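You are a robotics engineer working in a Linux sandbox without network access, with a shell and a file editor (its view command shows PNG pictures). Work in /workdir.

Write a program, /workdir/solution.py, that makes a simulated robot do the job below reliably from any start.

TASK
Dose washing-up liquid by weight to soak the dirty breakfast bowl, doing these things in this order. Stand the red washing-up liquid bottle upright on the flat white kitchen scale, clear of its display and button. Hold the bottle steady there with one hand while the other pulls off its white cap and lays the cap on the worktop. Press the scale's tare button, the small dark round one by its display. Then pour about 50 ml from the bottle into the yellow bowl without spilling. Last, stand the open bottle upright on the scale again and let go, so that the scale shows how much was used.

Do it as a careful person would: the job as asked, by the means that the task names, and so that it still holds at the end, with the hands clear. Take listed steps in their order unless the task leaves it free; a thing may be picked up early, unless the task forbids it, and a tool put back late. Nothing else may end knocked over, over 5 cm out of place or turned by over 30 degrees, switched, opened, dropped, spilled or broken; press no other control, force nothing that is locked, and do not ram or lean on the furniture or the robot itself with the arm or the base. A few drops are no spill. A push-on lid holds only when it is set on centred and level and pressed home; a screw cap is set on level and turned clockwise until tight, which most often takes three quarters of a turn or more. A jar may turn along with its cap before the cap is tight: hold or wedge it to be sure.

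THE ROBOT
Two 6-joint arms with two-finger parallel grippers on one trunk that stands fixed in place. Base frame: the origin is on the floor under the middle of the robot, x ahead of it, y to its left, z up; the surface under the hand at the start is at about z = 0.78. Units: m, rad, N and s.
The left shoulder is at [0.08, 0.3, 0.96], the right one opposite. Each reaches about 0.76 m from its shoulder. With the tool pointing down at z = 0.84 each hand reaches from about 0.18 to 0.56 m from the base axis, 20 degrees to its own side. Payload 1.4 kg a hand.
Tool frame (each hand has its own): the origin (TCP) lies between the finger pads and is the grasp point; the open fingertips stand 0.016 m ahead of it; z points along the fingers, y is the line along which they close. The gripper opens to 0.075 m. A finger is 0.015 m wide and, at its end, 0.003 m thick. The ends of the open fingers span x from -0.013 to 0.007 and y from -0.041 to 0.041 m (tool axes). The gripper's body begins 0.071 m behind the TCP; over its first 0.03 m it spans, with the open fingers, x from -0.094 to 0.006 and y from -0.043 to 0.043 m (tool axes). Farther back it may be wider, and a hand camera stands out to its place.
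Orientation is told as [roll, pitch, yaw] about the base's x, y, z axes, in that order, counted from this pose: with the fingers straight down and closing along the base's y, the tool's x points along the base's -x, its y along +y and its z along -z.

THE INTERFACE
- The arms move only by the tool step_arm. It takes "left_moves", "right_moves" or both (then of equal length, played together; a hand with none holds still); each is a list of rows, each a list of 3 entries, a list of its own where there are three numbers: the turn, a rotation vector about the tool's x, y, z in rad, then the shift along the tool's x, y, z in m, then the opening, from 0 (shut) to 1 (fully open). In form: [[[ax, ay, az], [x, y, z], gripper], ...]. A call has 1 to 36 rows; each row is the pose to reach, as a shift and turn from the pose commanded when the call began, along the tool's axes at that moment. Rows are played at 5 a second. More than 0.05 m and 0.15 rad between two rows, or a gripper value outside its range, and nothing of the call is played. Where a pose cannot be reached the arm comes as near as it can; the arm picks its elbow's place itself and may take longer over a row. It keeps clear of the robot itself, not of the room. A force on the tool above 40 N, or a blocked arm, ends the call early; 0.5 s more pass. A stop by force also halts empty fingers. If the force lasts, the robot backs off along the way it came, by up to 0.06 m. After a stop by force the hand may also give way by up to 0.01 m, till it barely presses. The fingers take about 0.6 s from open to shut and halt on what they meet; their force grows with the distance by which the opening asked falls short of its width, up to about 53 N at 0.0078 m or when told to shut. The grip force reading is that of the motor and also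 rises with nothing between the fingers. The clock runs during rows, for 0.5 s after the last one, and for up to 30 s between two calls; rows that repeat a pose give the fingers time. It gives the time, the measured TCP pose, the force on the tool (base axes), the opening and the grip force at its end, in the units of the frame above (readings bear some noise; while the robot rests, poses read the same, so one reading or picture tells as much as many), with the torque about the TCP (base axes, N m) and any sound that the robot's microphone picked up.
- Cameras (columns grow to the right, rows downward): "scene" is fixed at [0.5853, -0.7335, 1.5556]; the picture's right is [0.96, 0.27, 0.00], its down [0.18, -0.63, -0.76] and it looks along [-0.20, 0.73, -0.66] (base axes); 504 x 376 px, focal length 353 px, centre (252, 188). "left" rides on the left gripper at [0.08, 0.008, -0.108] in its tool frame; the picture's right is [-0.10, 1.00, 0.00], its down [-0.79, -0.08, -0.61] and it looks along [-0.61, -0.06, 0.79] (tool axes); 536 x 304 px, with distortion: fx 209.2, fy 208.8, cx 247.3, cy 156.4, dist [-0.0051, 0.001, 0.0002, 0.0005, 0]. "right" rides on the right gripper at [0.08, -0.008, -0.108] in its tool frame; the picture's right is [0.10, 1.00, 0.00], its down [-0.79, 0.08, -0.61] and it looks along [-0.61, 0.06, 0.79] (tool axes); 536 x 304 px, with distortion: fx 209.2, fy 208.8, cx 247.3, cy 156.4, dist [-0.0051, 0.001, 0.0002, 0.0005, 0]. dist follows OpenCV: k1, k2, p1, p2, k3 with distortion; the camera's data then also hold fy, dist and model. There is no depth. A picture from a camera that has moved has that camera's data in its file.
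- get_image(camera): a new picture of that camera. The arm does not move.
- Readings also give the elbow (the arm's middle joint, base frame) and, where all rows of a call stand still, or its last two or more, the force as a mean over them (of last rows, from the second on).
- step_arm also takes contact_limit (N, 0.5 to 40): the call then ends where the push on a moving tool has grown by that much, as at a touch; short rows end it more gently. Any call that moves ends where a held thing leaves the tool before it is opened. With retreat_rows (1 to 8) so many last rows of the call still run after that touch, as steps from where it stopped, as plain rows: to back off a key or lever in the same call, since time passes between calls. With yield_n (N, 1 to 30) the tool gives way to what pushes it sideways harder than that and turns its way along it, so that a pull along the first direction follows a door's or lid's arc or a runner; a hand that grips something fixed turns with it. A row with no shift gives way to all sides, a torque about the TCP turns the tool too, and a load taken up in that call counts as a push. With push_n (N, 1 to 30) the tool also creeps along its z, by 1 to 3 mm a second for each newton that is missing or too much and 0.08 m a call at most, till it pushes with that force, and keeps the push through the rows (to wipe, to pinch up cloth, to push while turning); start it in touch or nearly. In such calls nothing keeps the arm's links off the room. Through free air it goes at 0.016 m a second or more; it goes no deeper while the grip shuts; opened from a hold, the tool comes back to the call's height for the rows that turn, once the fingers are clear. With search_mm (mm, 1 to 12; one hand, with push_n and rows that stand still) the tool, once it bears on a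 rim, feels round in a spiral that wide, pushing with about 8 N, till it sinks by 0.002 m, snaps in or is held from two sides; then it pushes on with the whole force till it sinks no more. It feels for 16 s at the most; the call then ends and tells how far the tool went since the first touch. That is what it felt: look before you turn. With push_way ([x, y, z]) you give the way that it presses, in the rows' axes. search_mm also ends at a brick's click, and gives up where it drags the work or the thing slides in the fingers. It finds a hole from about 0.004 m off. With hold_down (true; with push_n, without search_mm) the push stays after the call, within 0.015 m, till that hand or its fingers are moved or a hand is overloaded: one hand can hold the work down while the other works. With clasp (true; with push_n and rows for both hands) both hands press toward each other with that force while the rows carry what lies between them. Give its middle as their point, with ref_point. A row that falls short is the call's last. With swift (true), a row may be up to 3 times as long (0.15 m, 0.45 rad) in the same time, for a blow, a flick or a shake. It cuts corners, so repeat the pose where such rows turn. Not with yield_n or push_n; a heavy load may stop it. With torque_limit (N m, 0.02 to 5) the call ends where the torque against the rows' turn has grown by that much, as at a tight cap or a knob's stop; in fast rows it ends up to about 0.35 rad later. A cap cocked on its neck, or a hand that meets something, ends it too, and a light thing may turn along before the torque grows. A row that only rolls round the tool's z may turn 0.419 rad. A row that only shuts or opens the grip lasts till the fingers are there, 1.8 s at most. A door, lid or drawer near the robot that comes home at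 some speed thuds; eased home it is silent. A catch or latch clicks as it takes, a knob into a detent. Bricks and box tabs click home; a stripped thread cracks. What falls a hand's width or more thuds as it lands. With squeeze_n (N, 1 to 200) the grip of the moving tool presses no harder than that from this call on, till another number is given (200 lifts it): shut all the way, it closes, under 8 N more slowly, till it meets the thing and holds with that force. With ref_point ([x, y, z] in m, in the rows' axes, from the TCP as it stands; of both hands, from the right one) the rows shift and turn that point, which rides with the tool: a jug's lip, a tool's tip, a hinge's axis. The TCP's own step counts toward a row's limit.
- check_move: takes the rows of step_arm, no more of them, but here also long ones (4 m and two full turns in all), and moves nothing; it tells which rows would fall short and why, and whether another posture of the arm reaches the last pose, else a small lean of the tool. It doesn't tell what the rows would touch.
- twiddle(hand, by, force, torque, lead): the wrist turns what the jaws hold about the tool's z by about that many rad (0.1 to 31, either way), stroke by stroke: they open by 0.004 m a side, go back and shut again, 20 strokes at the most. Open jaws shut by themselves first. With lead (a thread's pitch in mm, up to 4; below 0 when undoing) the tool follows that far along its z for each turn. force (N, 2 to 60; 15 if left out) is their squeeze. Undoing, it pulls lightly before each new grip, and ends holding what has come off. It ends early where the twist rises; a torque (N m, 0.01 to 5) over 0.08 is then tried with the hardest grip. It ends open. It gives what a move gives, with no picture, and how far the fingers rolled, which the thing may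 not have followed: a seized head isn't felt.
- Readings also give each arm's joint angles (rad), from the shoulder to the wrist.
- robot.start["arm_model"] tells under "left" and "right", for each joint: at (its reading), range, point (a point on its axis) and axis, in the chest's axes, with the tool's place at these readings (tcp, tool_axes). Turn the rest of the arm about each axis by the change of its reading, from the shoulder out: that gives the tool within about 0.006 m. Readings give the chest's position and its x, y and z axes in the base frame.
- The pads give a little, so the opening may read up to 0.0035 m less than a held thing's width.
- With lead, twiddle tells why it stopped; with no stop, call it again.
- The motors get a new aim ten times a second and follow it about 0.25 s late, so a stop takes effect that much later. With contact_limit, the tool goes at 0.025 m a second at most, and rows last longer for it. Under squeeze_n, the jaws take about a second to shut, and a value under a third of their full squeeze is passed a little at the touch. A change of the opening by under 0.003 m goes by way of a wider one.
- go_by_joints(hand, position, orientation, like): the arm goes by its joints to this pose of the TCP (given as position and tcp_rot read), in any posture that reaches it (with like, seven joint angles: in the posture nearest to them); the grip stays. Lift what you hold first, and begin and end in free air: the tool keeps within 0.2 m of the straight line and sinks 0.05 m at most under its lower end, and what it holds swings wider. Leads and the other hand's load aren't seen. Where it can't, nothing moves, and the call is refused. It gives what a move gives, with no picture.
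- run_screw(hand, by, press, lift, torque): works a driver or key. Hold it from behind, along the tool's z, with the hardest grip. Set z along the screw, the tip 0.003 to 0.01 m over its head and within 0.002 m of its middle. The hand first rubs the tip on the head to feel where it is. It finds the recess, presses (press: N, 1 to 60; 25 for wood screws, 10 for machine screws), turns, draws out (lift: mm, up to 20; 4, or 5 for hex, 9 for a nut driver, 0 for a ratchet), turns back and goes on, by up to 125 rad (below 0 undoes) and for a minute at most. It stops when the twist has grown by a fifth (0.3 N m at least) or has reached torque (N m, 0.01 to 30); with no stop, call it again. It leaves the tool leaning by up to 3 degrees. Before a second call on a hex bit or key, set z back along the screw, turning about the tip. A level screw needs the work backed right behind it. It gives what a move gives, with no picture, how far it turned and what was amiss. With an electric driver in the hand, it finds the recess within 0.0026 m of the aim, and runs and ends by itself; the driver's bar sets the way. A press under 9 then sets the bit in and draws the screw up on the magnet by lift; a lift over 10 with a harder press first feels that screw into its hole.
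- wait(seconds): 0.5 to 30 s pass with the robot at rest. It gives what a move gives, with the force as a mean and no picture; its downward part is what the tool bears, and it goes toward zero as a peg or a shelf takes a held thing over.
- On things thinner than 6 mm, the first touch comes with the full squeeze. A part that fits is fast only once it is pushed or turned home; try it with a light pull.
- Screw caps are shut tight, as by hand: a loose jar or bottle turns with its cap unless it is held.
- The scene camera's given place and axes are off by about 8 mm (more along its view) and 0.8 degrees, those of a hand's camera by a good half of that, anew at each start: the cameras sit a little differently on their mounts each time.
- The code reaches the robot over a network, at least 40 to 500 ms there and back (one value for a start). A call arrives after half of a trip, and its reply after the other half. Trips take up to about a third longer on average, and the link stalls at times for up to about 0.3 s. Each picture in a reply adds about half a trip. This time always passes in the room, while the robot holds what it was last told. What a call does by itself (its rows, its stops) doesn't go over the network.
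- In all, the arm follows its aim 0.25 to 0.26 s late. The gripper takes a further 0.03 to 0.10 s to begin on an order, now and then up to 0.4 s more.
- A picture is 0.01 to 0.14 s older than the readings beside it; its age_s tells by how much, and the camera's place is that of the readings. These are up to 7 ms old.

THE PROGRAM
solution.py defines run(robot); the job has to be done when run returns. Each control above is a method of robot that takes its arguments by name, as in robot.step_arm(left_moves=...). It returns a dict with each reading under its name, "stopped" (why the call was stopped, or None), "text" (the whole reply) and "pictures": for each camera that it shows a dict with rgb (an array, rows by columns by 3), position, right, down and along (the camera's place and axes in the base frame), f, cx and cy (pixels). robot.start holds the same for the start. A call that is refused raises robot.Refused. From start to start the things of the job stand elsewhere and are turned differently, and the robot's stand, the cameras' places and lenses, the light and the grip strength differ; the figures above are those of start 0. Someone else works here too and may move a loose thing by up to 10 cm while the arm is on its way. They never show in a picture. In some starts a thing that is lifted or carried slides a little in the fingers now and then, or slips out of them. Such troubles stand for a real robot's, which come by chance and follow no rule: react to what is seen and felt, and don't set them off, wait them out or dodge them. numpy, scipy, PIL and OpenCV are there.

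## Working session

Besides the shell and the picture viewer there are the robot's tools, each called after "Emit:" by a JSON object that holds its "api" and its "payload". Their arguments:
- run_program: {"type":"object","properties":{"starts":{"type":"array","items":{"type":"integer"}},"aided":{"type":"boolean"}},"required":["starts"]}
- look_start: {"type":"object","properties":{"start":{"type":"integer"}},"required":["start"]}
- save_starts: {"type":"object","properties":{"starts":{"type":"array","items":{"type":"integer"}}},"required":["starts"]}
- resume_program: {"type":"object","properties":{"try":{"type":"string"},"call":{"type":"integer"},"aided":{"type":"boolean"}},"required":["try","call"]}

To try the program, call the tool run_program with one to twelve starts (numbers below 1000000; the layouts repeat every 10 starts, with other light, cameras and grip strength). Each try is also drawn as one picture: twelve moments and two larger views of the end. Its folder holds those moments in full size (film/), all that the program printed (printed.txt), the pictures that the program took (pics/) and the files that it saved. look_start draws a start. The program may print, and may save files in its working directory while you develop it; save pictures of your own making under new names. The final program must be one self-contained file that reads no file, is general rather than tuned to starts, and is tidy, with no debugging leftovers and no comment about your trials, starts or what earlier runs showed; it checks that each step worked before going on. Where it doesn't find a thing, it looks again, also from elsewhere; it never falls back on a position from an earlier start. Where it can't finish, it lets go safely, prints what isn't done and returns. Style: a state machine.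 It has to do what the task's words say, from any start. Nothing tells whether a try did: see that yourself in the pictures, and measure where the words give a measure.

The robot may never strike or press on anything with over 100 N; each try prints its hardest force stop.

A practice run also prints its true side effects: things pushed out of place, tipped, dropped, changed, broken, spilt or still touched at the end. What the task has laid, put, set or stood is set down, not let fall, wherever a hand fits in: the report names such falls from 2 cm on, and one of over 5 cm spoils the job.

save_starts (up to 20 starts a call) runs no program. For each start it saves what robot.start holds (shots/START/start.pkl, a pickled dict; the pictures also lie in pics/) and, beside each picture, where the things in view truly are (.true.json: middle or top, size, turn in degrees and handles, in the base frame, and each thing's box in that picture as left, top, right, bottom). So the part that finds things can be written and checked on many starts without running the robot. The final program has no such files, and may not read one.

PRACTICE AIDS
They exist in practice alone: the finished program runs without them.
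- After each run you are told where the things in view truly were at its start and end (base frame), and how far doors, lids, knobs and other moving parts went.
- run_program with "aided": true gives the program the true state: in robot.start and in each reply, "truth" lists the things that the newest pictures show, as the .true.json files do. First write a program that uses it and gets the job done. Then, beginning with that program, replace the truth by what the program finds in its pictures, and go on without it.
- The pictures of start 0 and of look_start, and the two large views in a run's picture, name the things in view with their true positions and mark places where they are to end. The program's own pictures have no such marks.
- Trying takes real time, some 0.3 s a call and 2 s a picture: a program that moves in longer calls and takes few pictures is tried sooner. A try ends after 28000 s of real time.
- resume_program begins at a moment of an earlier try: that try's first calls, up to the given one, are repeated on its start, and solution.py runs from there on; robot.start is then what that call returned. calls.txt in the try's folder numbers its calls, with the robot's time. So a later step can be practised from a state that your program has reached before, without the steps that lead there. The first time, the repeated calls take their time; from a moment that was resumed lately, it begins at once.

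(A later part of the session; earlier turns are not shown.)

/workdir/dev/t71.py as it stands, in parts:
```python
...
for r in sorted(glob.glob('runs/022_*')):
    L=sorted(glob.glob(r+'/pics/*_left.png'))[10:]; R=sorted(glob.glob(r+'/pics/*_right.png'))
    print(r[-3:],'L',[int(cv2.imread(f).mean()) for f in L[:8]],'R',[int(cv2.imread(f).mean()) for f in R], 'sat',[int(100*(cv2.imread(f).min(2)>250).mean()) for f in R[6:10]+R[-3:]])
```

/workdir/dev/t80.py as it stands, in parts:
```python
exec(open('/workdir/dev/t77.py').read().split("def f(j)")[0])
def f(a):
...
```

Emit:
{"api": "run_program", "payload": {"starts": [547,549,572,516,536,586,596,548,551,558,541,591], "aided": true}}

```text
start 547: the program ran to its end; ended at 346 s after 202 calls; force stops 0; side effects: none; picture: runs/028_start547/film.png
truly, at the start (base frame, m): washing-up liquid bottle middle [0.403, 0.222, 0.885], turned 36.0 degrees; kitchen scale pan top [0.59, 0.028, 0.798], turned 0.0 degrees; kitchen scale tare button middle [0.645, -0.076, 0.799], slid to -0.0 (shut 0.0, open 0.002); breakfast bowl middle [0.482, -0.293, 0.814], turned -103.0 degrees; washing-up liquid cap middle [0.403, 0.222, 0.985], turned 36.0 degrees; tea bag middle [0.67, 0.345, 0.791]; saucer middle [0.67, 0.345, 0.79], turned -90.0 degrees; apple middle [0.63, -0.27, 0.813], turned -90.0 degrees; teaspoon middle [0.65, 0.455, 0.787], turned 6.0 degrees; plastic cup middle [0.64, 0.53, 0.83], turned -90.0 degrees; kitchen scale middle [0.59, 0.01, 0.789], turned 0.0 degrees; lid middle [0.645, -0.51, 0.839], turned -90.0 degrees; food box middle [0.645, -0.51, 0.81], turned -90.0 degrees; syrup pump middle [0.751, 0.52, 0.967], slid to -0.0 (shut 0.0, open 0.014); chocolate syrup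 bottle middle [0.765, 0.52, 0.86], turned 0.0 degrees; measuring jug middle [0.83, 0.15, 0.852], turned -60.0 degrees
truly, at the end (base frame, m): washing-up liquid bottle middle [0.599, 0.032, 0.903], turned 48.0 degrees; kitchen scale pan top [0.59, 0.028, 0.798], turned 0.0 degrees; kitchen scale tare button middle [0.645, -0.076, 0.799], slid to -0.0 (shut 0.0, open 0.002); breakfast bowl middle [0.482, -0.293, 0.814], turned -103.0 degrees; washing-up liquid cap middle [0.426, 0.011, 0.789], turned 14.0 degrees
truly, parts that move: kitchen scale tare button slides from 0 (shut) to 2 (open) mm: -0 at the start, -0 to 1.6 on the way, -0 at the end; syrup pump slides from 0 (shut) to 14 (open) mm: -0 at the start, -0 to -0 on the way, -0 at the end; rice cooker heat dial turns from 210 (shut) to 0 (open) degrees: 210 at the start, 210 to 210 on the way, 210 at the end; top pan unit pan drawer slides from 0 (shut) to 595 (open) mm: 0 at the start, 0 to 0 on the way, 0 at the end; dial turns from 0 (shut) to 355 (open) degrees: 0 at the start, 0 to 0 on the way, 0 at the end; crockery cupboard door turns from 0 (shut) to 90 (open) degrees: 0 at the start, 0 to 0 on the way, 0 at the end
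Done: the scale shows that 51 g were used.

start 549: the program ran to its end; ended at 334 s after 199 calls; force stops 0; side effects: none; picture: runs/028_start549/film.png
truly, at the start (base frame, m): washing-up liquid bottle middle [0.558, 0.229, 0.885], turned 62.0 degrees; kitchen scale pan top [0.64, -0.022, 0.798], turned 0.0 degrees; kitchen scale tare button middle [0.695, -0.126, 0.799], slid to -0.0 (shut 0.0, open 0.002); breakfast bowl middle [0.488, -0.33, 0.814], turned -16.0 degrees; washing-up liquid cap middle [0.558, 0.229, 0.985], turned 62.0 degrees; apple middle [0.68, -0.32, 0.813], turned -90.0 degrees; tea bag middle [0.72, 0.295, 0.791]; saucer middle [0.72, 0.295, 0.79], turned -90.0 degrees; plastic cup middle [0.69, 0.48, 0.83], turned -90.0 degrees; teaspoon middle [0.7, 0.405, 0.787], turned 6.0 degrees; kitchen scale middle [0.64, -0.04, 0.789], turned 0.0 degrees; lid middle [0.695, -0.56, 0.839], turned -90.0 degrees; food box middle [0.695, -0.56, 0.81], turned -90.0 degrees; rice cooker heat dial middle [0.783, -0.5, 0.832], turned to 210.0 degrees (shut 210.0, open 0.0); syrup pump middle [0.801, 0.47, 0.967], slid to -0.0 (shut 0.0, open 0.014)
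truly, at the end (base frame, m): washing-up liquid bottle middle [0.632, -0.029, 0.903], turned 42.0 degrees; kitchen scale pan top [0.64, -0.022, 0.798], turned 0.0 degrees; kitchen scale tare button middle [0.695, -0.126, 0.799], slid to -0.0 (shut 0.0, open 0.002); breakfast bowl middle [0.488, -0.33, 0.814], turned -16.0 degrees; washing-up liquid cap middle [0.478, -0.057, 0.789], turned 17.0 degrees
truly, parts that move: kitchen scale tare button slides from 0 (shut) to 2 (open) mm: -0 at the start, -0 to 0.8 on the way, -0 at the end; rice cooker heat dial turns from 210 (shut) to 0 (open) degrees: 210 at the start, 210 to 210 on the way, 210 at the end; syrup pump slides from 0 (shut) to 14 (open) mm: -0 at the start, -0 to -0 on the way, -0 at the end; top pan unit pan drawer slides from 0 (shut) to 595 (open) mm: 0 at the start, 0 to 0 on the way, 0 at the end; top cutlery unit drawer slides from 0 (shut) to 595 (open) mm: 0 at the start, 0 to 0 on the way, 0 at the end; dial turns from 0 (shut) to 355 (open) degrees: 0 at the start, 0 to 0 on the way, 0 at the end; crockery cupboard door turns from 0 (shut) to 90 (open) degrees: 0 at the start, 0 to 0 on the way, 0 at the end
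Done: the scale shows that 48 g were used.

start 572: the program ran to its end; ended at 301 s after 214 calls; force stops 0; side effects: none; picture: runs/028_start572/film.png
truly, at the start (base frame, m): washing-up liquid bottle middle [0.436, 0.319, 0.885], turned 62.0 degrees; kitchen scale pan top [0.59, 0.028, 0.798], turned 0.0 degrees; kitchen scale tare button middle [0.645, -0.076, 0.799], slid to -0.0 (shut 0.0, open 0.002); breakfast bowl middle [0.487, -0.276, 0.814], turned 77.0 degrees; apple middle [0.63, -0.27, 0.813], turned -90.0 degrees; washing-up liquid cap middle [0.436, 0.319, 0.985], turned 62.0 degrees; lid middle [0.645, -0.51, 0.839], turned -90.0 degrees; food box middle [0.645, -0.51, 0.81], turned -90.0 degrees; plastic cup middle [0.64, 0.53, 0.83], turned -90.0 degrees; kitchen scale middle [0.59, 0.01, 0.789], turned 0.0 degrees; mug middle [0.65, 0.69, 0.827], turned -100.0 degrees; top cutlery unit drawer middle [0.629, 0.583, 0.668], slid to 0.0 (shut 0.0, open 0.595); teaspoon middle [0.65, 0.455, 0.787], turned 6.0 degrees; yellow bear plate middle [0.359, 0.999, 0.987], turned 0.0 degrees
truly, at the end (base frame, m): washing-up liquid bottle middle [0.593, 0.029, 0.903], turned 52.0 degrees; kitchen scale pan top [0.59, 0.028, 0.798], turned 0.0 degrees; kitchen scale tare button middle [0.645, -0.076, 0.799], slid to -0.0 (shut 0.0, open 0.002); breakfast bowl middle [0.487, -0.276, 0.814], turned 77.0 degrees; washing-up liquid cap middle [0.425, 0.006, 0.789], turned 27.0 degrees
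truly, parts that move: kitchen scale tare button slides from 0 (shut) to 2 (open) mm: -0 at the start, -0 to 1.1 on the way, -0 at the end; top cutlery unit drawer slides from 0 (shut) to 595 (open) mm: 0 at the start, 0 to 0 on the way, 0 at the end; top pan unit pan drawer slides from 0 (shut) to 595 (open) mm: 0 at the start, 0 to 0 on the way, 0 at the end; syrup pump slides from 0 (shut) to 14 (open) mm: -0 at the start, -0 to -0 on the way, -0 at the end; dial turns from 0 (shut) to 355 (open) degrees: 0 at the start, 0 to 0 on the way, 0 at the end; rice cooker heat dial turns from 210 (shut) to 0 (open) degrees: 210 at the start, 210 to 210 on the way, 210 at the end
Done: the scale shows that 49 g were used.

start 516: the program ran to its end; ended at 354 s after 202 calls; force stops 0; side effects: none; picture: runs/028_start516/film.png
truly, at the start (base frame, m): washing-up liquid bottle middle [0.471, 0.287, 0.885], turned 136.0 degrees; kitchen scale pan top [0.54, 0.028, 0.798], turned 0.0 degrees; kitchen scale tare button middle [0.595, -0.076, 0.799], slid to -0.0 (shut 0.0, open 0.002); breakfast bowl middle [0.448, -0.214, 0.814], turned -6.0 degrees; washing-up liquid cap middle [0.471, 0.287, 0.985], turned 136.0 degrees; apple middle [0.58, -0.27, 0.813], turned -90.0 degrees; lid middle [0.595, -0.51, 0.839], turned -90.0 degrees; food box middle [0.595, -0.51, 0.81], turned -90.0 degrees; rice cooker heat dial middle [0.683, -0.45, 0.832], turned to 210.0 degrees (shut 210.0, open 0.0); tea bag middle [0.62, 0.345, 0.791]; saucer middle [0.62, 0.345, 0.79], turned -90.0 degrees; kitchen scale middle [0.54, 0.01, 0.789], turned 0.0 degrees; plastic cup middle [0.59, 0.53, 0.83], turned -90.0 degrees; rice cooker middle [0.813,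 -0.45, 0.875], turned -90.0 degrees
truly, at the end (base frame, m): washing-up liquid bottle middle [0.55, 0.036, 0.903], turned 113.0 degrees; kitchen scale pan top [0.54, 0.028, 0.798], turned 0.0 degrees; kitchen scale tare button middle [0.595, -0.076, 0.799], slid to -0.0 (shut 0.0, open 0.002); breakfast bowl middle [0.448, -0.214, 0.814], turned -6.0 degrees; washing-up liquid cap middle [0.381, 0.005, 0.789], turned 87.0 degrees
truly, parts that move: kitchen scale tare button slides from 0 (shut) to 2 (open) mm: -0 at the start, -0 to 1 on the way, -0 at the end; rice cooker heat dial turns from 210 (shut) to 0 (open) degrees: 210 at the start, 210 to 210 on the way, 210 at the end; syrup pump slides from 0 (shut) to 14 (open) mm: -0 at the start, -0 to -0 on the way, -0 at the end; dial turns from 0 (shut) to 355 (open) degrees: 0 at the start, 0 to 0 on the way, 0 at the end
Done: the scale shows that 52 g were used.

start 536: the program ran to its end; ended at 348 s after 207 calls; force stops 0; side effects: none; picture: runs/028_start536/film.png
truly, at the start (base frame, m): washing-up liquid bottle middle [0.471, 0.287, 0.885], turned 136.0 degrees; kitchen scale pan top [0.54, 0.028, 0.798], turned 0.0 degrees; kitchen scale tare button middle [0.595, -0.076, 0.799], slid to -0.0 (shut 0.0, open 0.002); breakfast bowl middle [0.448, -0.214, 0.814], turned -6.0 degrees; washing-up liquid cap middle [0.471, 0.287, 0.985], turned 136.0 degrees; apple middle [0.58, -0.27, 0.813], turned -90.0 degrees; lid middle [0.595, -0.51, 0.839], turned -90.0 degrees; food box middle [0.595, -0.51, 0.81], turned -90.0 degrees; rice cooker heat dial middle [0.683, -0.45, 0.832], turned to 210.0 degrees (shut 210.0, open 0.0); saucer middle [0.62, 0.345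, 0.79], turned -90.0 degrees; kitchen scale middle [0.54, 0.01, 0.789], turned 0.0 degrees; plastic cup middle [0.59, 0.53, 0.83], turned -90.0 degrees; rice cooker middle [0.813, -0.45, 0.875], turned -90.0 degrees
truly, at the end (base frame, m): washing-up liquid bottle middle [0.541, 0.032, 0.903], turned 116.0 degrees; kitchen scale pan top [0.54, 0.028, 0.798], turned 0.0 degrees; kitchen scale tare button middle [0.595, -0.076, 0.799], slid to -0.0 (shut 0.0, open 0.002); breakfast bowl middle [0.448, -0.214, 0.814], turned -6.0 degrees; washing-up liquid cap middle [0.377, 0.001, 0.789], turned 94.0 degrees
truly, parts that move: kitchen scale tare button slides from 0 (shut) to 2 (open) mm: -0 at the start, -0 to 1.1 on the way, -0 at the end; rice cooker heat dial turns from 210 (shut) to 0 (open) degrees: 210 at the start, 210 to 210 on the way, 210 at the end; syrup pump slides from 0 (shut) to 14 (open) mm: -0 at the start, -0 to -0 on the way, -0 at the end; dial turns from 0 (shut) to 355 (open) degrees: 0 at the start, 0 to 0 on the way, 0 at the end
Done: the scale shows that 48 g were used.

start 586: the program ran to its end; ended at 360 s after 206 calls; force stops 0; side effects: none; picture: runs/028_start586/film.png
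truly, at the start (base frame, m): washing-up liquid bottle middle [0.471, 0.287, 0.885], turned 136.0 degrees; kitchen scale pan top [0.54, 0.028, 0.798], turned 0.0 degrees; kitchen scale tare button middle [0.595, -0.076, 0.799], slid to -0.0 (shut 0.0, open 0.002); breakfast bowl middle [0.448, -0.214, 0.814], turned -6.0 degrees; washing-up liquid cap middle [0.471, 0.287, 0.985], turned 136.0 degrees; apple middle [0.58, -0.27, 0.813], turned -90.0 degrees; lid middle [0.595, -0.51, 0.839], turned -90.0 degrees; food box middle [0.595, -0.51, 0.81], turned -90.0 degrees; rice cooker heat dial middle [0.683, -0.45, 0.832], turned to 210.0 degrees (shut 210.0, open 0.0); saucer middle [0.62, 0.345, 0.79], turned -90.0 degrees; kitchen scale middle [0.54, 0.01, 0.789], turned 0.0 degrees; plastic cup middle [0.59, 0.53, 0.83], turned -90.0 degrees; rice cooker middle [0.813, -0.45, 0.875], turned -90.0 degrees
truly, at the end (base frame, m): washing-up liquid bottle middle [0.546, 0.033, 0.903], turned 112.0 degrees; kitchen scale pan top [0.54, 0.028, 0.798], turned 0.0 degrees; kitchen scale tare button middle [0.595, -0.076, 0.799], slid to -0.0 (shut 0.0, open 0.002); breakfast bowl middle [0.448, -0.214, 0.814], turned -6.0 degrees; washing-up liquid cap middle [0.389, 0.007, 0.789], turned 91.0 degrees
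truly, parts that move: kitchen scale tare button slides from 0 (shut) to 2 (open) mm: -0 at the start, -0 to 0.7 on the way, -0 at the end; rice cooker heat dial turns from 210 (shut) to 0 (open) degrees: 210 at the start, 210 to 210 on the way, 210 at the end; syrup pump slides from 0 (shut) to 14 (open) mm: -0 at the start, -0 to -0 on the way, -0 at the end; dial turns from 0 (shut) to 355 (open) degrees: 0 at the start, 0 to 0 on the way, 0 at the end
Done: the scale shows that 51 g were used.

start 596: the program ran to its end; ended at 288 s after 204 calls; force stops 0; side effects: none; picture: runs/028_start596/film.png
truly, at the start (base frame, m): washing-up liquid bottle middle [0.471, 0.287, 0.885], turned 136.0 degrees; kitchen scale pan top [0.54, 0.028, 0.798], turned 0.0 degrees; kitchen scale tare button middle [0.595, -0.076, 0.799], slid to -0.0 (shut 0.0, open 0.002); breakfast bowl middle [0.448, -0.214, 0.814], turned -6.0 degrees; washing-up liquid cap middle [0.471, 0.287, 0.985], turned 136.0 degrees; apple middle [0.58, -0.27, 0.813], turned -90.0 degrees; lid middle [0.595, -0.51, 0.839], turned -90.0 degrees; food box middle [0.595, -0.51, 0.81], turned -90.0 degrees; rice cooker heat dial middle [0.683, -0.45, 0.832], turned to 210.0 degrees (shut 210.0, open 0.0); saucer middle [0.62, 0.345, 0.79], turned -90.0 degrees; kitchen scale middle [0.54, 0.01, 0.789], turned 0.0 degrees; plastic cup middle [0.59, 0.53, 0.83], turned -90.0 degrees; rice cooker middle [0.813, -0.45, 0.875], turned -90.0 degrees
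truly, at the end (base frame, m): washing-up liquid bottle middle [0.554, 0.034, 0.903], turned 115.0 degrees; kitchen scale pan top [0.54, 0.028, 0.798], turned 0.0 degrees; kitchen scale tare button middle [0.595, -0.076, 0.799], slid to -0.0 (shut 0.0, open 0.002); breakfast bowl middle [0.448, -0.214, 0.814], turned -6.0 degrees; washing-up liquid cap middle [0.393, 0.014, 0.789], turned 87.0 degrees
truly, parts that move: kitchen scale tare button slides from 0 (shut) to 2 (open) mm: -0 at the start, -0 to 1.6 on the way, -0 at the end; rice cooker heat dial turns from 210 (shut) to 0 (open) degrees: 210 at the start, 210 to 210 on the way, 210 at the end; syrup pump slides from 0 (shut) to 14 (open) mm: -0 at the start, -0 to -0 on the way, -0 at the end; dial turns from 0 (shut) to 355 (open) degrees: 0 at the start, 0 to 0 on the way, 0 at the end
Done: the scale shows that 53 g were used.

start 548: the program ran to its end; ended at 325 s after 212 calls; force stops 0; side effects: none; picture: runs/028_start548/film.png
truly, at the start (base frame, m): washing-up liquid bottle middle [0.444, 0.301, 0.885], turned -97.0 degrees; kitchen scale pan top [0.59, 0.078, 0.798], turned 0.0 degrees; kitchen scale tare button middle [0.645, -0.026, 0.799], slid to -0.0 (shut 0.0, open 0.002); breakfast bowl middle [0.436, -0.174, 0.814], turned 144.0 degrees; apple middle [0.63, -0.22, 0.813], turned -90.0 degrees; lid middle [0.645, -0.46, 0.839], turned -90.0 degrees; food box middle [0.645, -0.46, 0.81], turned -90.0 degrees; washing-up liquid cap middle [0.444, 0.301, 0.985], turned -97.0 degrees; rice cooker heat dial middle [0.733, -0.4, 0.832], turned to 210.0 degrees (shut 210.0, open 0.0); kitchen scale middle [0.59, 0.06, 0.789], turned 0.0 degrees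; teaspoon middle [0.65, 0.505, 0.787], turned 6.0 degrees; mug middle [0.65, 0.74, 0.827], turned -100.0 degrees; top cutlery unit drawer middle [0.629, 0.633, 0.668], slid to 0.0 (shut 0.0, open 0.595)
truly, at the end (base frame, m): washing-up liquid bottle middle [0.593, 0.084, 0.903], turned -80.0 degrees; kitchen scale pan top [0.59, 0.078, 0.798], turned 0.0 degrees; kitchen scale tare button middle [0.645, -0.026, 0.799], slid to -0.0 (shut 0.0, open 0.002); breakfast bowl middle [0.436, -0.174, 0.814], turned 144.0 degrees; washing-up liquid cap middle [0.431, 0.043, 0.789], turned -102.0 degrees
truly, parts that move: kitchen scale tare button slides from 0 (shut) to 2 (open) mm: -0 at the start, -0 to 1 on the way, -0 at the end; rice cooker heat dial turns from 210 (shut) to 0 (open) degrees: 210 at the start, 210 to 210 on the way, 210 at the end; top cutlery unit drawer slides from 0 (shut) to 595 (open) mm: 0 at the start, 0 to 0 on the way, 0 at the end; top pan unit pan drawer slides from 0 (shut) to 595 (open) mm: 0 at the start, 0 to 0 on the way, 0 at the end; syrup pump slides from 0 (shut) to 14 (open) mm: -0 at the start, -0 to -0 on the way, -0 at the end; dial turns from 0 (shut) to 355 (open) degrees: 0 at the start, 0 to 0 on the way, 0 at the end
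Done: the scale shows that 51 g were used.

start 551: the program ran to its end; ended at 309 s after 208 calls; force stops 0; side effects: none; picture: runs/028_start551/film.png
truly, at the start (base frame, m): washing-up liquid bottle middle [0.398, 0.266, 0.885], turned 131.0 degrees; kitchen scale pan top [0.54, -0.022, 0.798], turned 0.0 degrees; kitchen scale tare button middle [0.595, -0.126, 0.799], slid to -0.0 (shut 0.0, open 0.002); breakfast bowl middle [0.335, -0.252, 0.814], turned -2.0 degrees; washing-up liquid cap middle [0.398, 0.266, 0.985], turned 131.0 degrees; tea bag middle [0.62, 0.295, 0.791]; saucer middle [0.62, 0.295, 0.79], turned -90.0 degrees; teaspoon middle [0.6, 0.405, 0.787], turned 6.0 degrees; apple middle [0.58, -0.32, 0.813], turned -90.0 degrees; plastic cup middle [0.59, 0.48, 0.83], turned -90.0 degrees; syrup pump middle [0.701, 0.47, 0.967], slid to -0.0 (shut 0.0, open 0.014); chocolate syrup bottle middle [0.715, 0.47, 0.86], turned 0.0 degrees; teapot middle [0.805, 0.31, 0.839], turned -65.0 degrees; kitchen scale middle [0.54, -0.04, 0.789], turned 0.0 degrees; teapot lid middle [0.807, 0.307, 0.909], turned -65.0 degrees; lid middle [0.595, -0.56, 0.839], turned -90.0 degrees
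truly, at the end (base frame, m): washing-up liquid bottle middle [0.549, -0.017, 0.903], turned 125.0 degrees; kitchen scale pan top [0.54, -0.022, 0.798], turned 0.0 degrees; kitchen scale tare button middle [0.595, -0.126, 0.799], slid to -0.0 (shut 0.0, open 0.002); breakfast bowl middle [0.335, -0.252, 0.814], turned -2.0 degrees; washing-up liquid cap middle [0.384, -0.036, 0.789], turned 91.0 degrees
truly, parts that move: kitchen scale tare button slides from 0 (shut) to 2 (open) mm: -0 at the start, -0 to 1.7 on the way, -0 at the end; syrup pump slides from 0 (shut) to 14 (open) mm: -0 at the start, -0 to -0 on the way, -0 at the end; rice cooker heat dial turns from 210 (shut) to 0 (open) degrees: 210 at the start, 210 to 210 on the way, 210 at the end; dial turns from 0 (shut) to 355 (open) degrees: 0 at the start, 0 to 0 on the way, 0 at the end
Done: the scale shows that 52 g were used.

start 558: the program ran to its end; ended at 344 s after 201 calls; force stops 0; side effects: none; picture: runs/028_start558/film.png
truly, at the start (base frame, m): washing-up liquid bottle middle [0.444, 0.301, 0.885], turned -97.0 degrees; kitchen scale pan top [0.59, 0.078, 0.798], turned 0.0 degrees; kitchen scale tare button middle [0.645, -0.026, 0.799], slid to -0.0 (shut 0.0, open 0.002); breakfast bowl middle [0.436, -0.174, 0.814], turned 144.0 degrees; apple middle [0.63, -0.22, 0.813], turned -90.0 degrees; lid middle [0.645, -0.46, 0.839], turned -90.0 degrees; food box middle [0.645, -0.46, 0.81], turned -90.0 degrees; washing-up liquid cap middle [0.444, 0.301, 0.985], turned -97.0 degrees; rice cooker heat dial middle [0.733, -0.4, 0.832], turned to 210.0 degrees (shut 210.0, open 0.0); kitchen scale middle [0.59, 0.06, 0.789], turned 0.0 degrees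; teaspoon middle [0.65, 0.505, 0.787], turned 6.0 degrees; mug middle [0.65, 0.74, 0.827], turned -100.0 degrees; top cutlery unit drawer middle [0.629, 0.633, 0.668], slid to 0.0 (shut 0.0, open 0.595)
truly, at the end (base frame, m): washing-up liquid bottle middle [0.593, 0.088, 0.903], turned -98.0 degrees; kitchen scale pan top [0.59, 0.078, 0.798], turned 0.0 degrees; breakfast bowl middle [0.436, -0.174, 0.814], turned 144.0 degrees; washing-up liquid cap middle [0.416, 0.054, 0.789], turned -130.0 degrees
truly, parts that move: kitchen scale tare button slides from 0 (shut) to 2 (open) mm: -0 at the start, -0 to 1.2 on the way, -0 at the end; rice cooker heat dial turns from 210 (shut) to 0 (open) degrees: 210 at the start, 210 to 210 on the way, 210 at the end; top cutlery unit drawer slides from 0 (shut) to 595 (open) mm: 0 at the start, 0 to 0 on the way, 0 at the end; top pan unit pan drawer slides from 0 (shut) to 595 (open) mm: 0 at the start, 0 to 0 on the way, 0 at the end; syrup pump slides from 0 (shut) to 14 (open) mm: -0 at the start, -0 to -0 on the way, -0 at the end; dial turns from 0 (shut) to 355 (open) degrees: 0 at the start, 0 to 0 on the way, 0 at the end
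Done: the scale shows that 52 g were used.

start 541: the program ran to its end; ended at 331 s after 208 calls; force stops 0; side effects: none; picture: runs/028_start541/film.png
truly, at the start (base frame, m): washing-up liquid bottle middle [0.398, 0.266, 0.885], turned 131.0 degrees; kitchen scale pan top [0.54, -0.022, 0.798], turned 0.0 degrees; breakfast bowl middle [0.335, -0.252, 0.814], turned -2.0 degrees; washing-up liquid cap middle [0.398, 0.266, 0.985], turned 131.0 degrees; tea bag middle [0.62, 0.295, 0.791]; saucer middle [0.62, 0.295, 0.79], turned -90.0 degrees; teaspoon middle [0.6, 0.405, 0.787], turned 6.0 degrees; apple middle [0.58, -0.32, 0.813], turned -90.0 degrees; plastic cup middle [0.59, 0.48, 0.83], turned -90.0 degrees; syrup pump middle [0.701, 0.47, 0.967], slid to -0.0 (shut 0.0, open 0.014); chocolate syrup bottle middle [0.715, 0.47, 0.86], turned 0.0 degrees; teapot middle [0.805, 0.31, 0.839], turned -65.0 degrees; kitchen scale middle [0.54, -0.04, 0.789], turned 0.0 degrees; lid middle [0.595, -0.56, 0.839], turned -90.0 degrees; food box middle [0.595, -0.56, 0.81], turned -90.0 degrees; measuring jug middle [0.78, 0.1, 0.852], turned -60.0 degrees
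truly, at the end (base frame, m): washing-up liquid bottle middle [0.541, -0.019, 0.903], turned 125.0 degrees; kitchen scale pan top [0.54, -0.022, 0.798], turned 0.0 degrees; kitchen scale tare button middle [0.595, -0.126, 0.799], slid to -0.0 (shut 0.0, open 0.002); breakfast bowl middle [0.335, -0.252, 0.814], turned -2.0 degrees; washing-up liquid cap middle [0.383, -0.041, 0.789], turned 84.0 degrees
truly, parts that move: syrup pump slides from 0 (shut) to 14 (open) mm: -0 at the start, -0 to -0 on the way, -0 at the end; rice cooker heat dial turns from 210 (shut) to 0 (open) degrees: 210 at the start, 210 to 210 on the way, 210 at the end; dial turns from 0 (shut) to 355 (open) degrees: 0 at the start, 0 to 0 on the way, 0 at the end; kitchen scale tare button slides from 0 (shut) to 2 (open) mm: -0 at the start, -0 to 0.8 on the way, -0 at the end
Done: the scale shows that 54 g were used.

start 591: the program ran to its end; ended at 284 s after 205 calls; force stops 0; side effects: none; picture: runs/028_start591/film.png
truly, at the start (base frame, m): washing-up liquid bottle middle [0.398, 0.266, 0.885], turned 131.0 degrees; kitchen scale pan top [0.54, -0.022, 0.798], turned 0.0 degrees; kitchen scale tare button middle [0.595, -0.126, 0.799], slid to -0.0 (shut 0.0, open 0.002); breakfast bowl middle [0.335, -0.252, 0.814], turned -2.0 degrees; washing-up liquid cap middle [0.398, 0.266, 0.985], turned 131.0 degrees; tea bag middle [0.62, 0.295, 0.791]; saucer middle [0.62, 0.295, 0.79], turned -90.0 degrees; teaspoon middle [0.6, 0.405, 0.787], turned 6.0 degrees; apple middle [0.58, -0.32, 0.813], turned -90.0 degrees; plastic cup middle [0.59, 0.48, 0.83], turned -90.0 degrees; syrup pump middle [0.701, 0.47, 0.967], slid to -0.0 (shut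 0.0, open 0.014); chocolate syrup bottle middle [0.715, 0.47, 0.86], turned 0.0 degrees; kitchen scale middle [0.54, -0.04, 0.789], turned 0.0 degrees; teapot middle [0.805, 0.31, 0.839], turned -65.0 degrees; teapot lid middle [0.807, 0.307, 0.909], turned -65.0 degrees; lid middle [0.595, -0.56, 0.839], turned -90.0 degrees
truly, at the end (base frame, m): washing-up liquid bottle middle [0.548, -0.022, 0.903], turned 123.0 degrees; kitchen scale pan top [0.54, -0.022, 0.798], turned 0.0 degrees; kitchen scale tare button middle [0.595, -0.126, 0.799], slid to -0.0 (shut 0.0, open 0.002); breakfast bowl middle [0.335, -0.252, 0.814], turned -2.0 degrees; washing-up liquid cap middle [0.393, -0.046, 0.789], turned 92.0 degrees
truly, parts that move: kitchen scale tare button slides from 0 (shut) to 2 (open) mm: -0 at the start, -0 to 1.8 on the way, -0 at the end; syrup pump slides from 0 (shut) to 14 (open) mm: -0 at the start, -0 to -0 on the way, -0 at the end; rice cooker heat dial turns from 210 (shut) to 0 (open) degrees: 210 at the start, 210 to 210 on the way, 210 at the end; dial turns from 0 (shut) to 355 (open) degrees: 0 at the start, 0 to 0 on the way, 0 at the end
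Done: the scale shows that 53 g were used.
```

```bash
cd /workdir && for r in runs/028_*; do echo "${r: -3} neck1 $(grep -m1 axes_by_neck $r/trace.txt | awk '{print $5,$6,$7}') lettering $(grep -c fit_lettering $r/trace.txt) none $(grep -c ' None ' $r/trace.txt) read $(grep read_display $r/trace.txt | awk '{printf "%s(%.2f) ",$4,$6}') minq $(grep find_bottle $r/trace.txt | awk '{print $(NF-2)*$(NF-1)}' | sort -n | head -2 | tr '\n' ' ')"; done; grep ' None ' runs/028_*/trace.txt | awk '{print $3}' | sort | uniq -c; cat dev/t57.py; cat > dev/t84.py <<'E'
import sys,glob,cv2,numpy as np
T=[]
for r in sorted(glob.glob(f'/workdir/runs/{sys.argv[1]}_*')):
    f=sorted(glob.glob(r+'/pics/*_right.png'))[-2]; im=cv2.imread(f)
    M=cv2.getRotationMatrix2D((190,60),48,1.5); M[:,2]+=[110-190,75-60]; a=cv2.warpAffine(im,M,(250,150))
    b=cv2.imread(sorted(glob.glob(r+'/film/*.png'))[-1]); h,w=b.shape[:2]; b=cv2.resize(b[int(.1*h):int(.9*h),int(.05*w):int(.75*w)],(250,215),interpolation=cv2.INTER_AREA)
    t=np.vstack([a,b]); cv2.putText(t,r.split('start')[1],(3,14),0,.55,(255,0,0),2); T.append(t)
T+=[T[0]*0]*(-len(T)%6)
cv2.imwrite('/workdir/dev/'+sys.argv[2],np.vstack([np.hstack(T[i:i+6]) for i in range(0,len(T),6)]))
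E
python3 dev/t84.py 022 a.png; python3 dev/t84.py 028 b.png
```

```text
516 neck1 0.5243 -7 24 lettering 0 none 22 read 0(0.94) 0(0.94) -52(0.90) -52(0.89)  minq 0.0856827 0.518493 
536 neck1 0.5321 -7 -1 lettering 0 none 2 read 0(0.92) 0(0.94) -48(0.92) -48(0.93)  minq 0.170183 0.497318 
541 neck1 0.7086 8 14 lettering 0 none 0 read 0(0.93) 0(0.94) -54(0.91) -54(0.92)  minq 0.637043 0.645808 
547 neck1 0.7093 6 22 lettering 0 none 0 read 0(0.93) 0(0.94) -51(0.91) -51(0.90)  minq 0.191852 0.226056 
548 neck1 0.6925 -8 -1 lettering 0 none 2 read 0(0.94) 0(0.93) -51(0.91) -51(0.90)  minq 0.183353 0.488688 
549 neck1 0.7690 0 -2 lettering 12 none 1 read 0(0.93) 0(0.90) -48(0.93) -48(0.89)  minq 0.17043 0.294085 
551 neck1 0.6771 9 13 lettering 0 none 0 read 0(0.94) 0(0.94) -52(0.90) -52(0.91)  minq 0.573314 0.581699 
558 neck1 0.5746 -25 -9 lettering 0 none 2 read 0(0.94) 0(0.94) -52(0.90) -52(0.91)  minq 0.494063 0.513403 
572 neck1 0.6791 3 10 lettering 0 none 6 read 0(0.93) 0(0.95) -49(0.92) -49(0.92)  minq 0.094545 0.521494 
586 neck1 0.5806 -8 3 lettering 0 none 2 read 0(0.93) 0(0.95) -51(0.90) -51(0.90)  minq 0.265218 0.557274 
591 neck1 0.6734 7 10 lettering 0 none 0 read 0(0.94) 0(0.95) -53(0.92) -53(0.92)  minq 0.547218 0.565993 
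596 neck1 0.5362 -8 0 lettering 0 none 2 read 0(0.92) 0(0.94) -53(0.91) -53(0.90)  minq 0.405673 0.564437 
     20 axes_by_neck
      6 find_bowl
     13 find_scale
import glob,re,sys,numpy as np
for d in sorted(glob.glob('runs/%s_start*'%sys.argv[1])):
    t=open(d+'/trace.txt').read().split('== TARE')
    for part in t[1:]:
        L=part.split('==')[0].splitlines(); ii=[i for i,l in enumerate(L) if 'fit_panel' in l]
        if len(ii)<3: continue
        b=np.array(L[ii[1]].split()[3:6],float); P=[(np.array(l.split()[4:7],float),'click' in l) for l in L[ii[1]+1:ii[2]] if re.search(r' r \d+r',l)]
        z=min(p[2] for p,c in P); first=[p for p,c in P if p[2]<z+.0031][0]; k=[i for i,(p,c) in enumerate(P) if c]
        yaw=np.arctan2(b[1]+.3,b[0]-.06); e=np.array([[np.cos(yaw),np.sin(yaw),0],[-np.sin(yaw),np.cos(yaw),0],[0,0,1]])
        print(d[5:].replace('_start','_'),(1e3*e@(first-b)).round().astype(int),'' if k else 'MISS',end='; ')
```

View /workdir/dev/a.png

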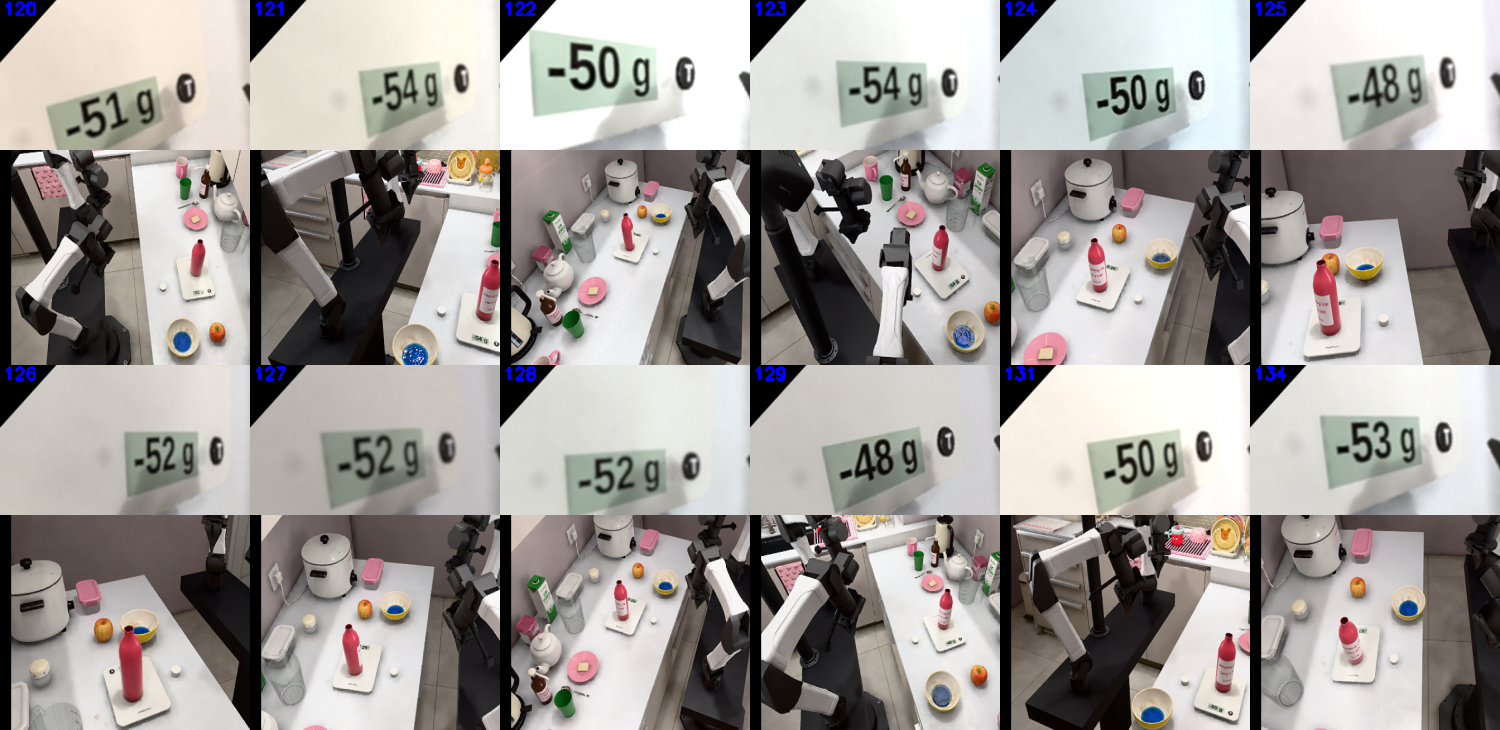

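View /workdir/dev/b.png

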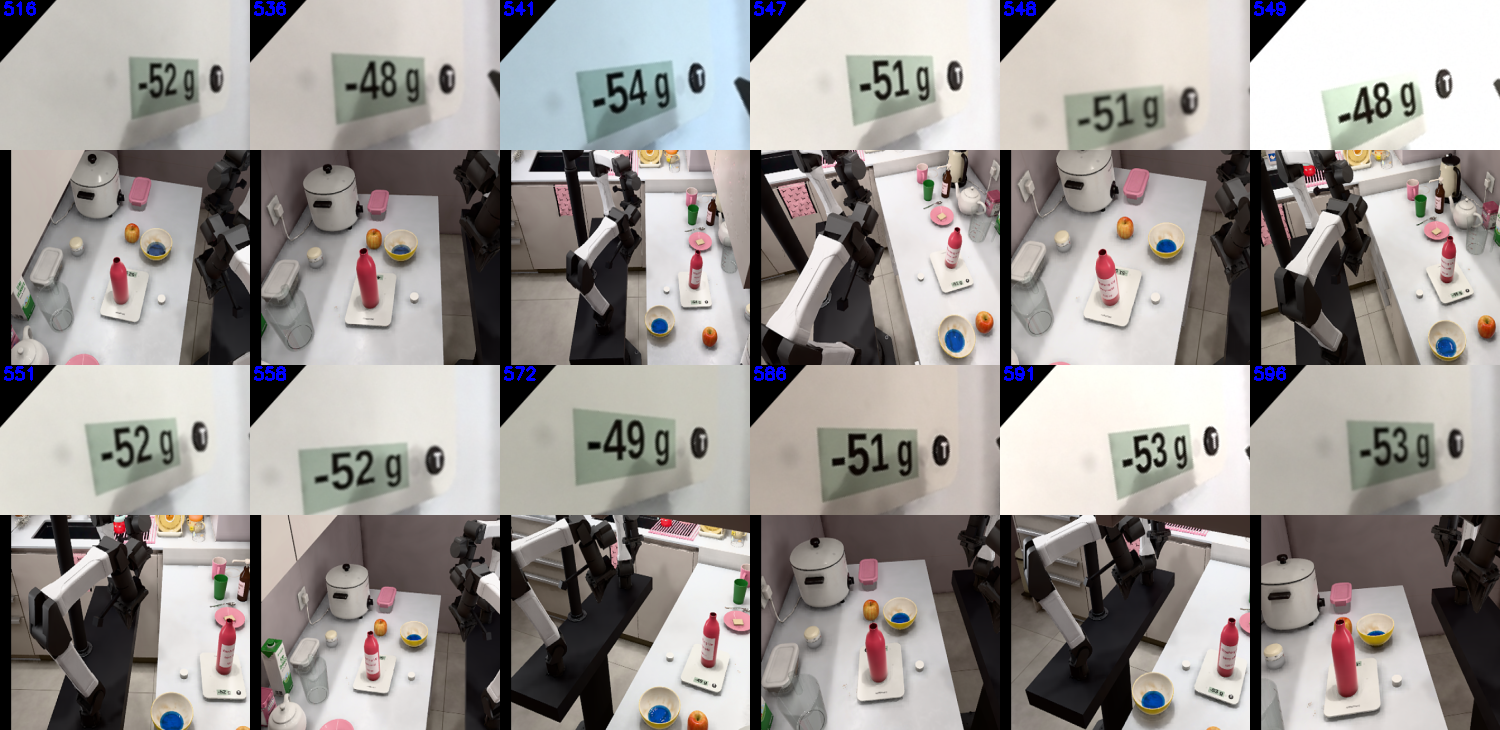

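```bash
cd /workdir && grep 'find_bowl None' runs/028_*/trace.txt | cut -c1-90; grep 'axes_by_neck\|pool_volume' runs/028_start516/trace.txt | cut -c1-100 | sed -n '1,8p;38,48p'; grep 'axes_by_neck' runs/028_start572/trace.txt | awk '{printf "%s ",$5}'; echo; for r in runs/028_*; do echo -n "$(grep pool_volume $r/trace.txt | tail -1 | awk '{print $4}')/$(grep read_display $r/trace.txt | tail -1 | awk '{print $4}') "; done; cat dev/sv.py
```

```text
runs/028_start572/trace.txt:#133 t=180   find_bowl None  (0.1s)
runs/028_start572/trace.txt:#139 t=187   find_bowl None  (0.2s)
runs/028_start572/trace.txt:#151 t=201   find_bowl None  (0.2s)
runs/028_start572/trace.txt:#155 t=206   find_bowl None  (0.1s)
runs/028_start572/trace.txt:#172 t=231   find_bowl None  (0.1s)
runs/028_start572/trace.txt:#180 t=243   find_bowl None  (0.1s)
#127 t=211   axes_by_neck  q 0.5243 -7 24 (0.0s)
#127 t=211   pool_volume 0.0  (0.0s)
#130 t=216   axes_by_neck None q 0.2459 16 -16 (0.0s)
#130 t=216   pool_volume 0.0  (0.0s)
#132 t=219   axes_by_neck None q 0.2280 16 -16 (0.0s)
#132 t=219   pool_volume 0.0  (0.0s)
#134 t=222   axes_by_neck None q 0.1881 16 -16 (0.0s)
#134 t=222   pool_volume 0.0  (0.0s)
#169 t=285   pool_volume 43.3 q 0.0435 43.3000 10.2000 90 108 142 (0.0s)
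#172 t=291   axes_by_neck None q 0.0769 16 -16 (0.0s)
#172 t=291   pool_volume 46.7 q 0.0443 46.7000 14.1000 92 112 153 (0.0s)
#175 t=297   axes_by_neck None q 0.0998 16 -16 (0.0s)
#175 t=297   pool_volume 52.7 q 0.0458 52.7000 17.6000 84 105 149 (0.0s)
0.6791 0.8629 0.8512 0.8350 0.8339 0.8119 0.7890 0.7883 0.7629 0.7406 0.7034 0.7017 0.6849 0.6859 0.6738 0.6743 0.6862 0.6765 0.6823 0.6827 0.6674 0.6679 0.6685 0.6557 0.6464 0.6481 0.6480 
52.7/-52 51.1/-48 51.9/-54 52.5/-51 48.9/-51 49.2/-48 48.6/-52 48.1/-52 48.7/-49 49.3/-51 49.9/-53 51.2/-53 # sv.py cols scale run:i ... -> dev/a.png
exec(open('/workdir/dev/ld.py').read())
C={}; tiles=[]
for spec in sys.argv[3:]:
    run,ii=spec.split(':'); C.setdefault(run,None); C[run]=C[run] or {v.i:v for v in views(run)}
    for i in ii.split(','): v=C[run][int(i)]; tiles.append(label(v.rgb*(1-.3*v.hidden[...,None]),f'{run} {i} {v.state}'))
sheet(tiles,int(sys.argv[1]),scale=float(sys.argv[2]))
```

```bash
cd /workdir && python3 dev/sv.py 3 1 028_start516:127,130,175 028_start572:133,135,180
```

```text
(no output)
```

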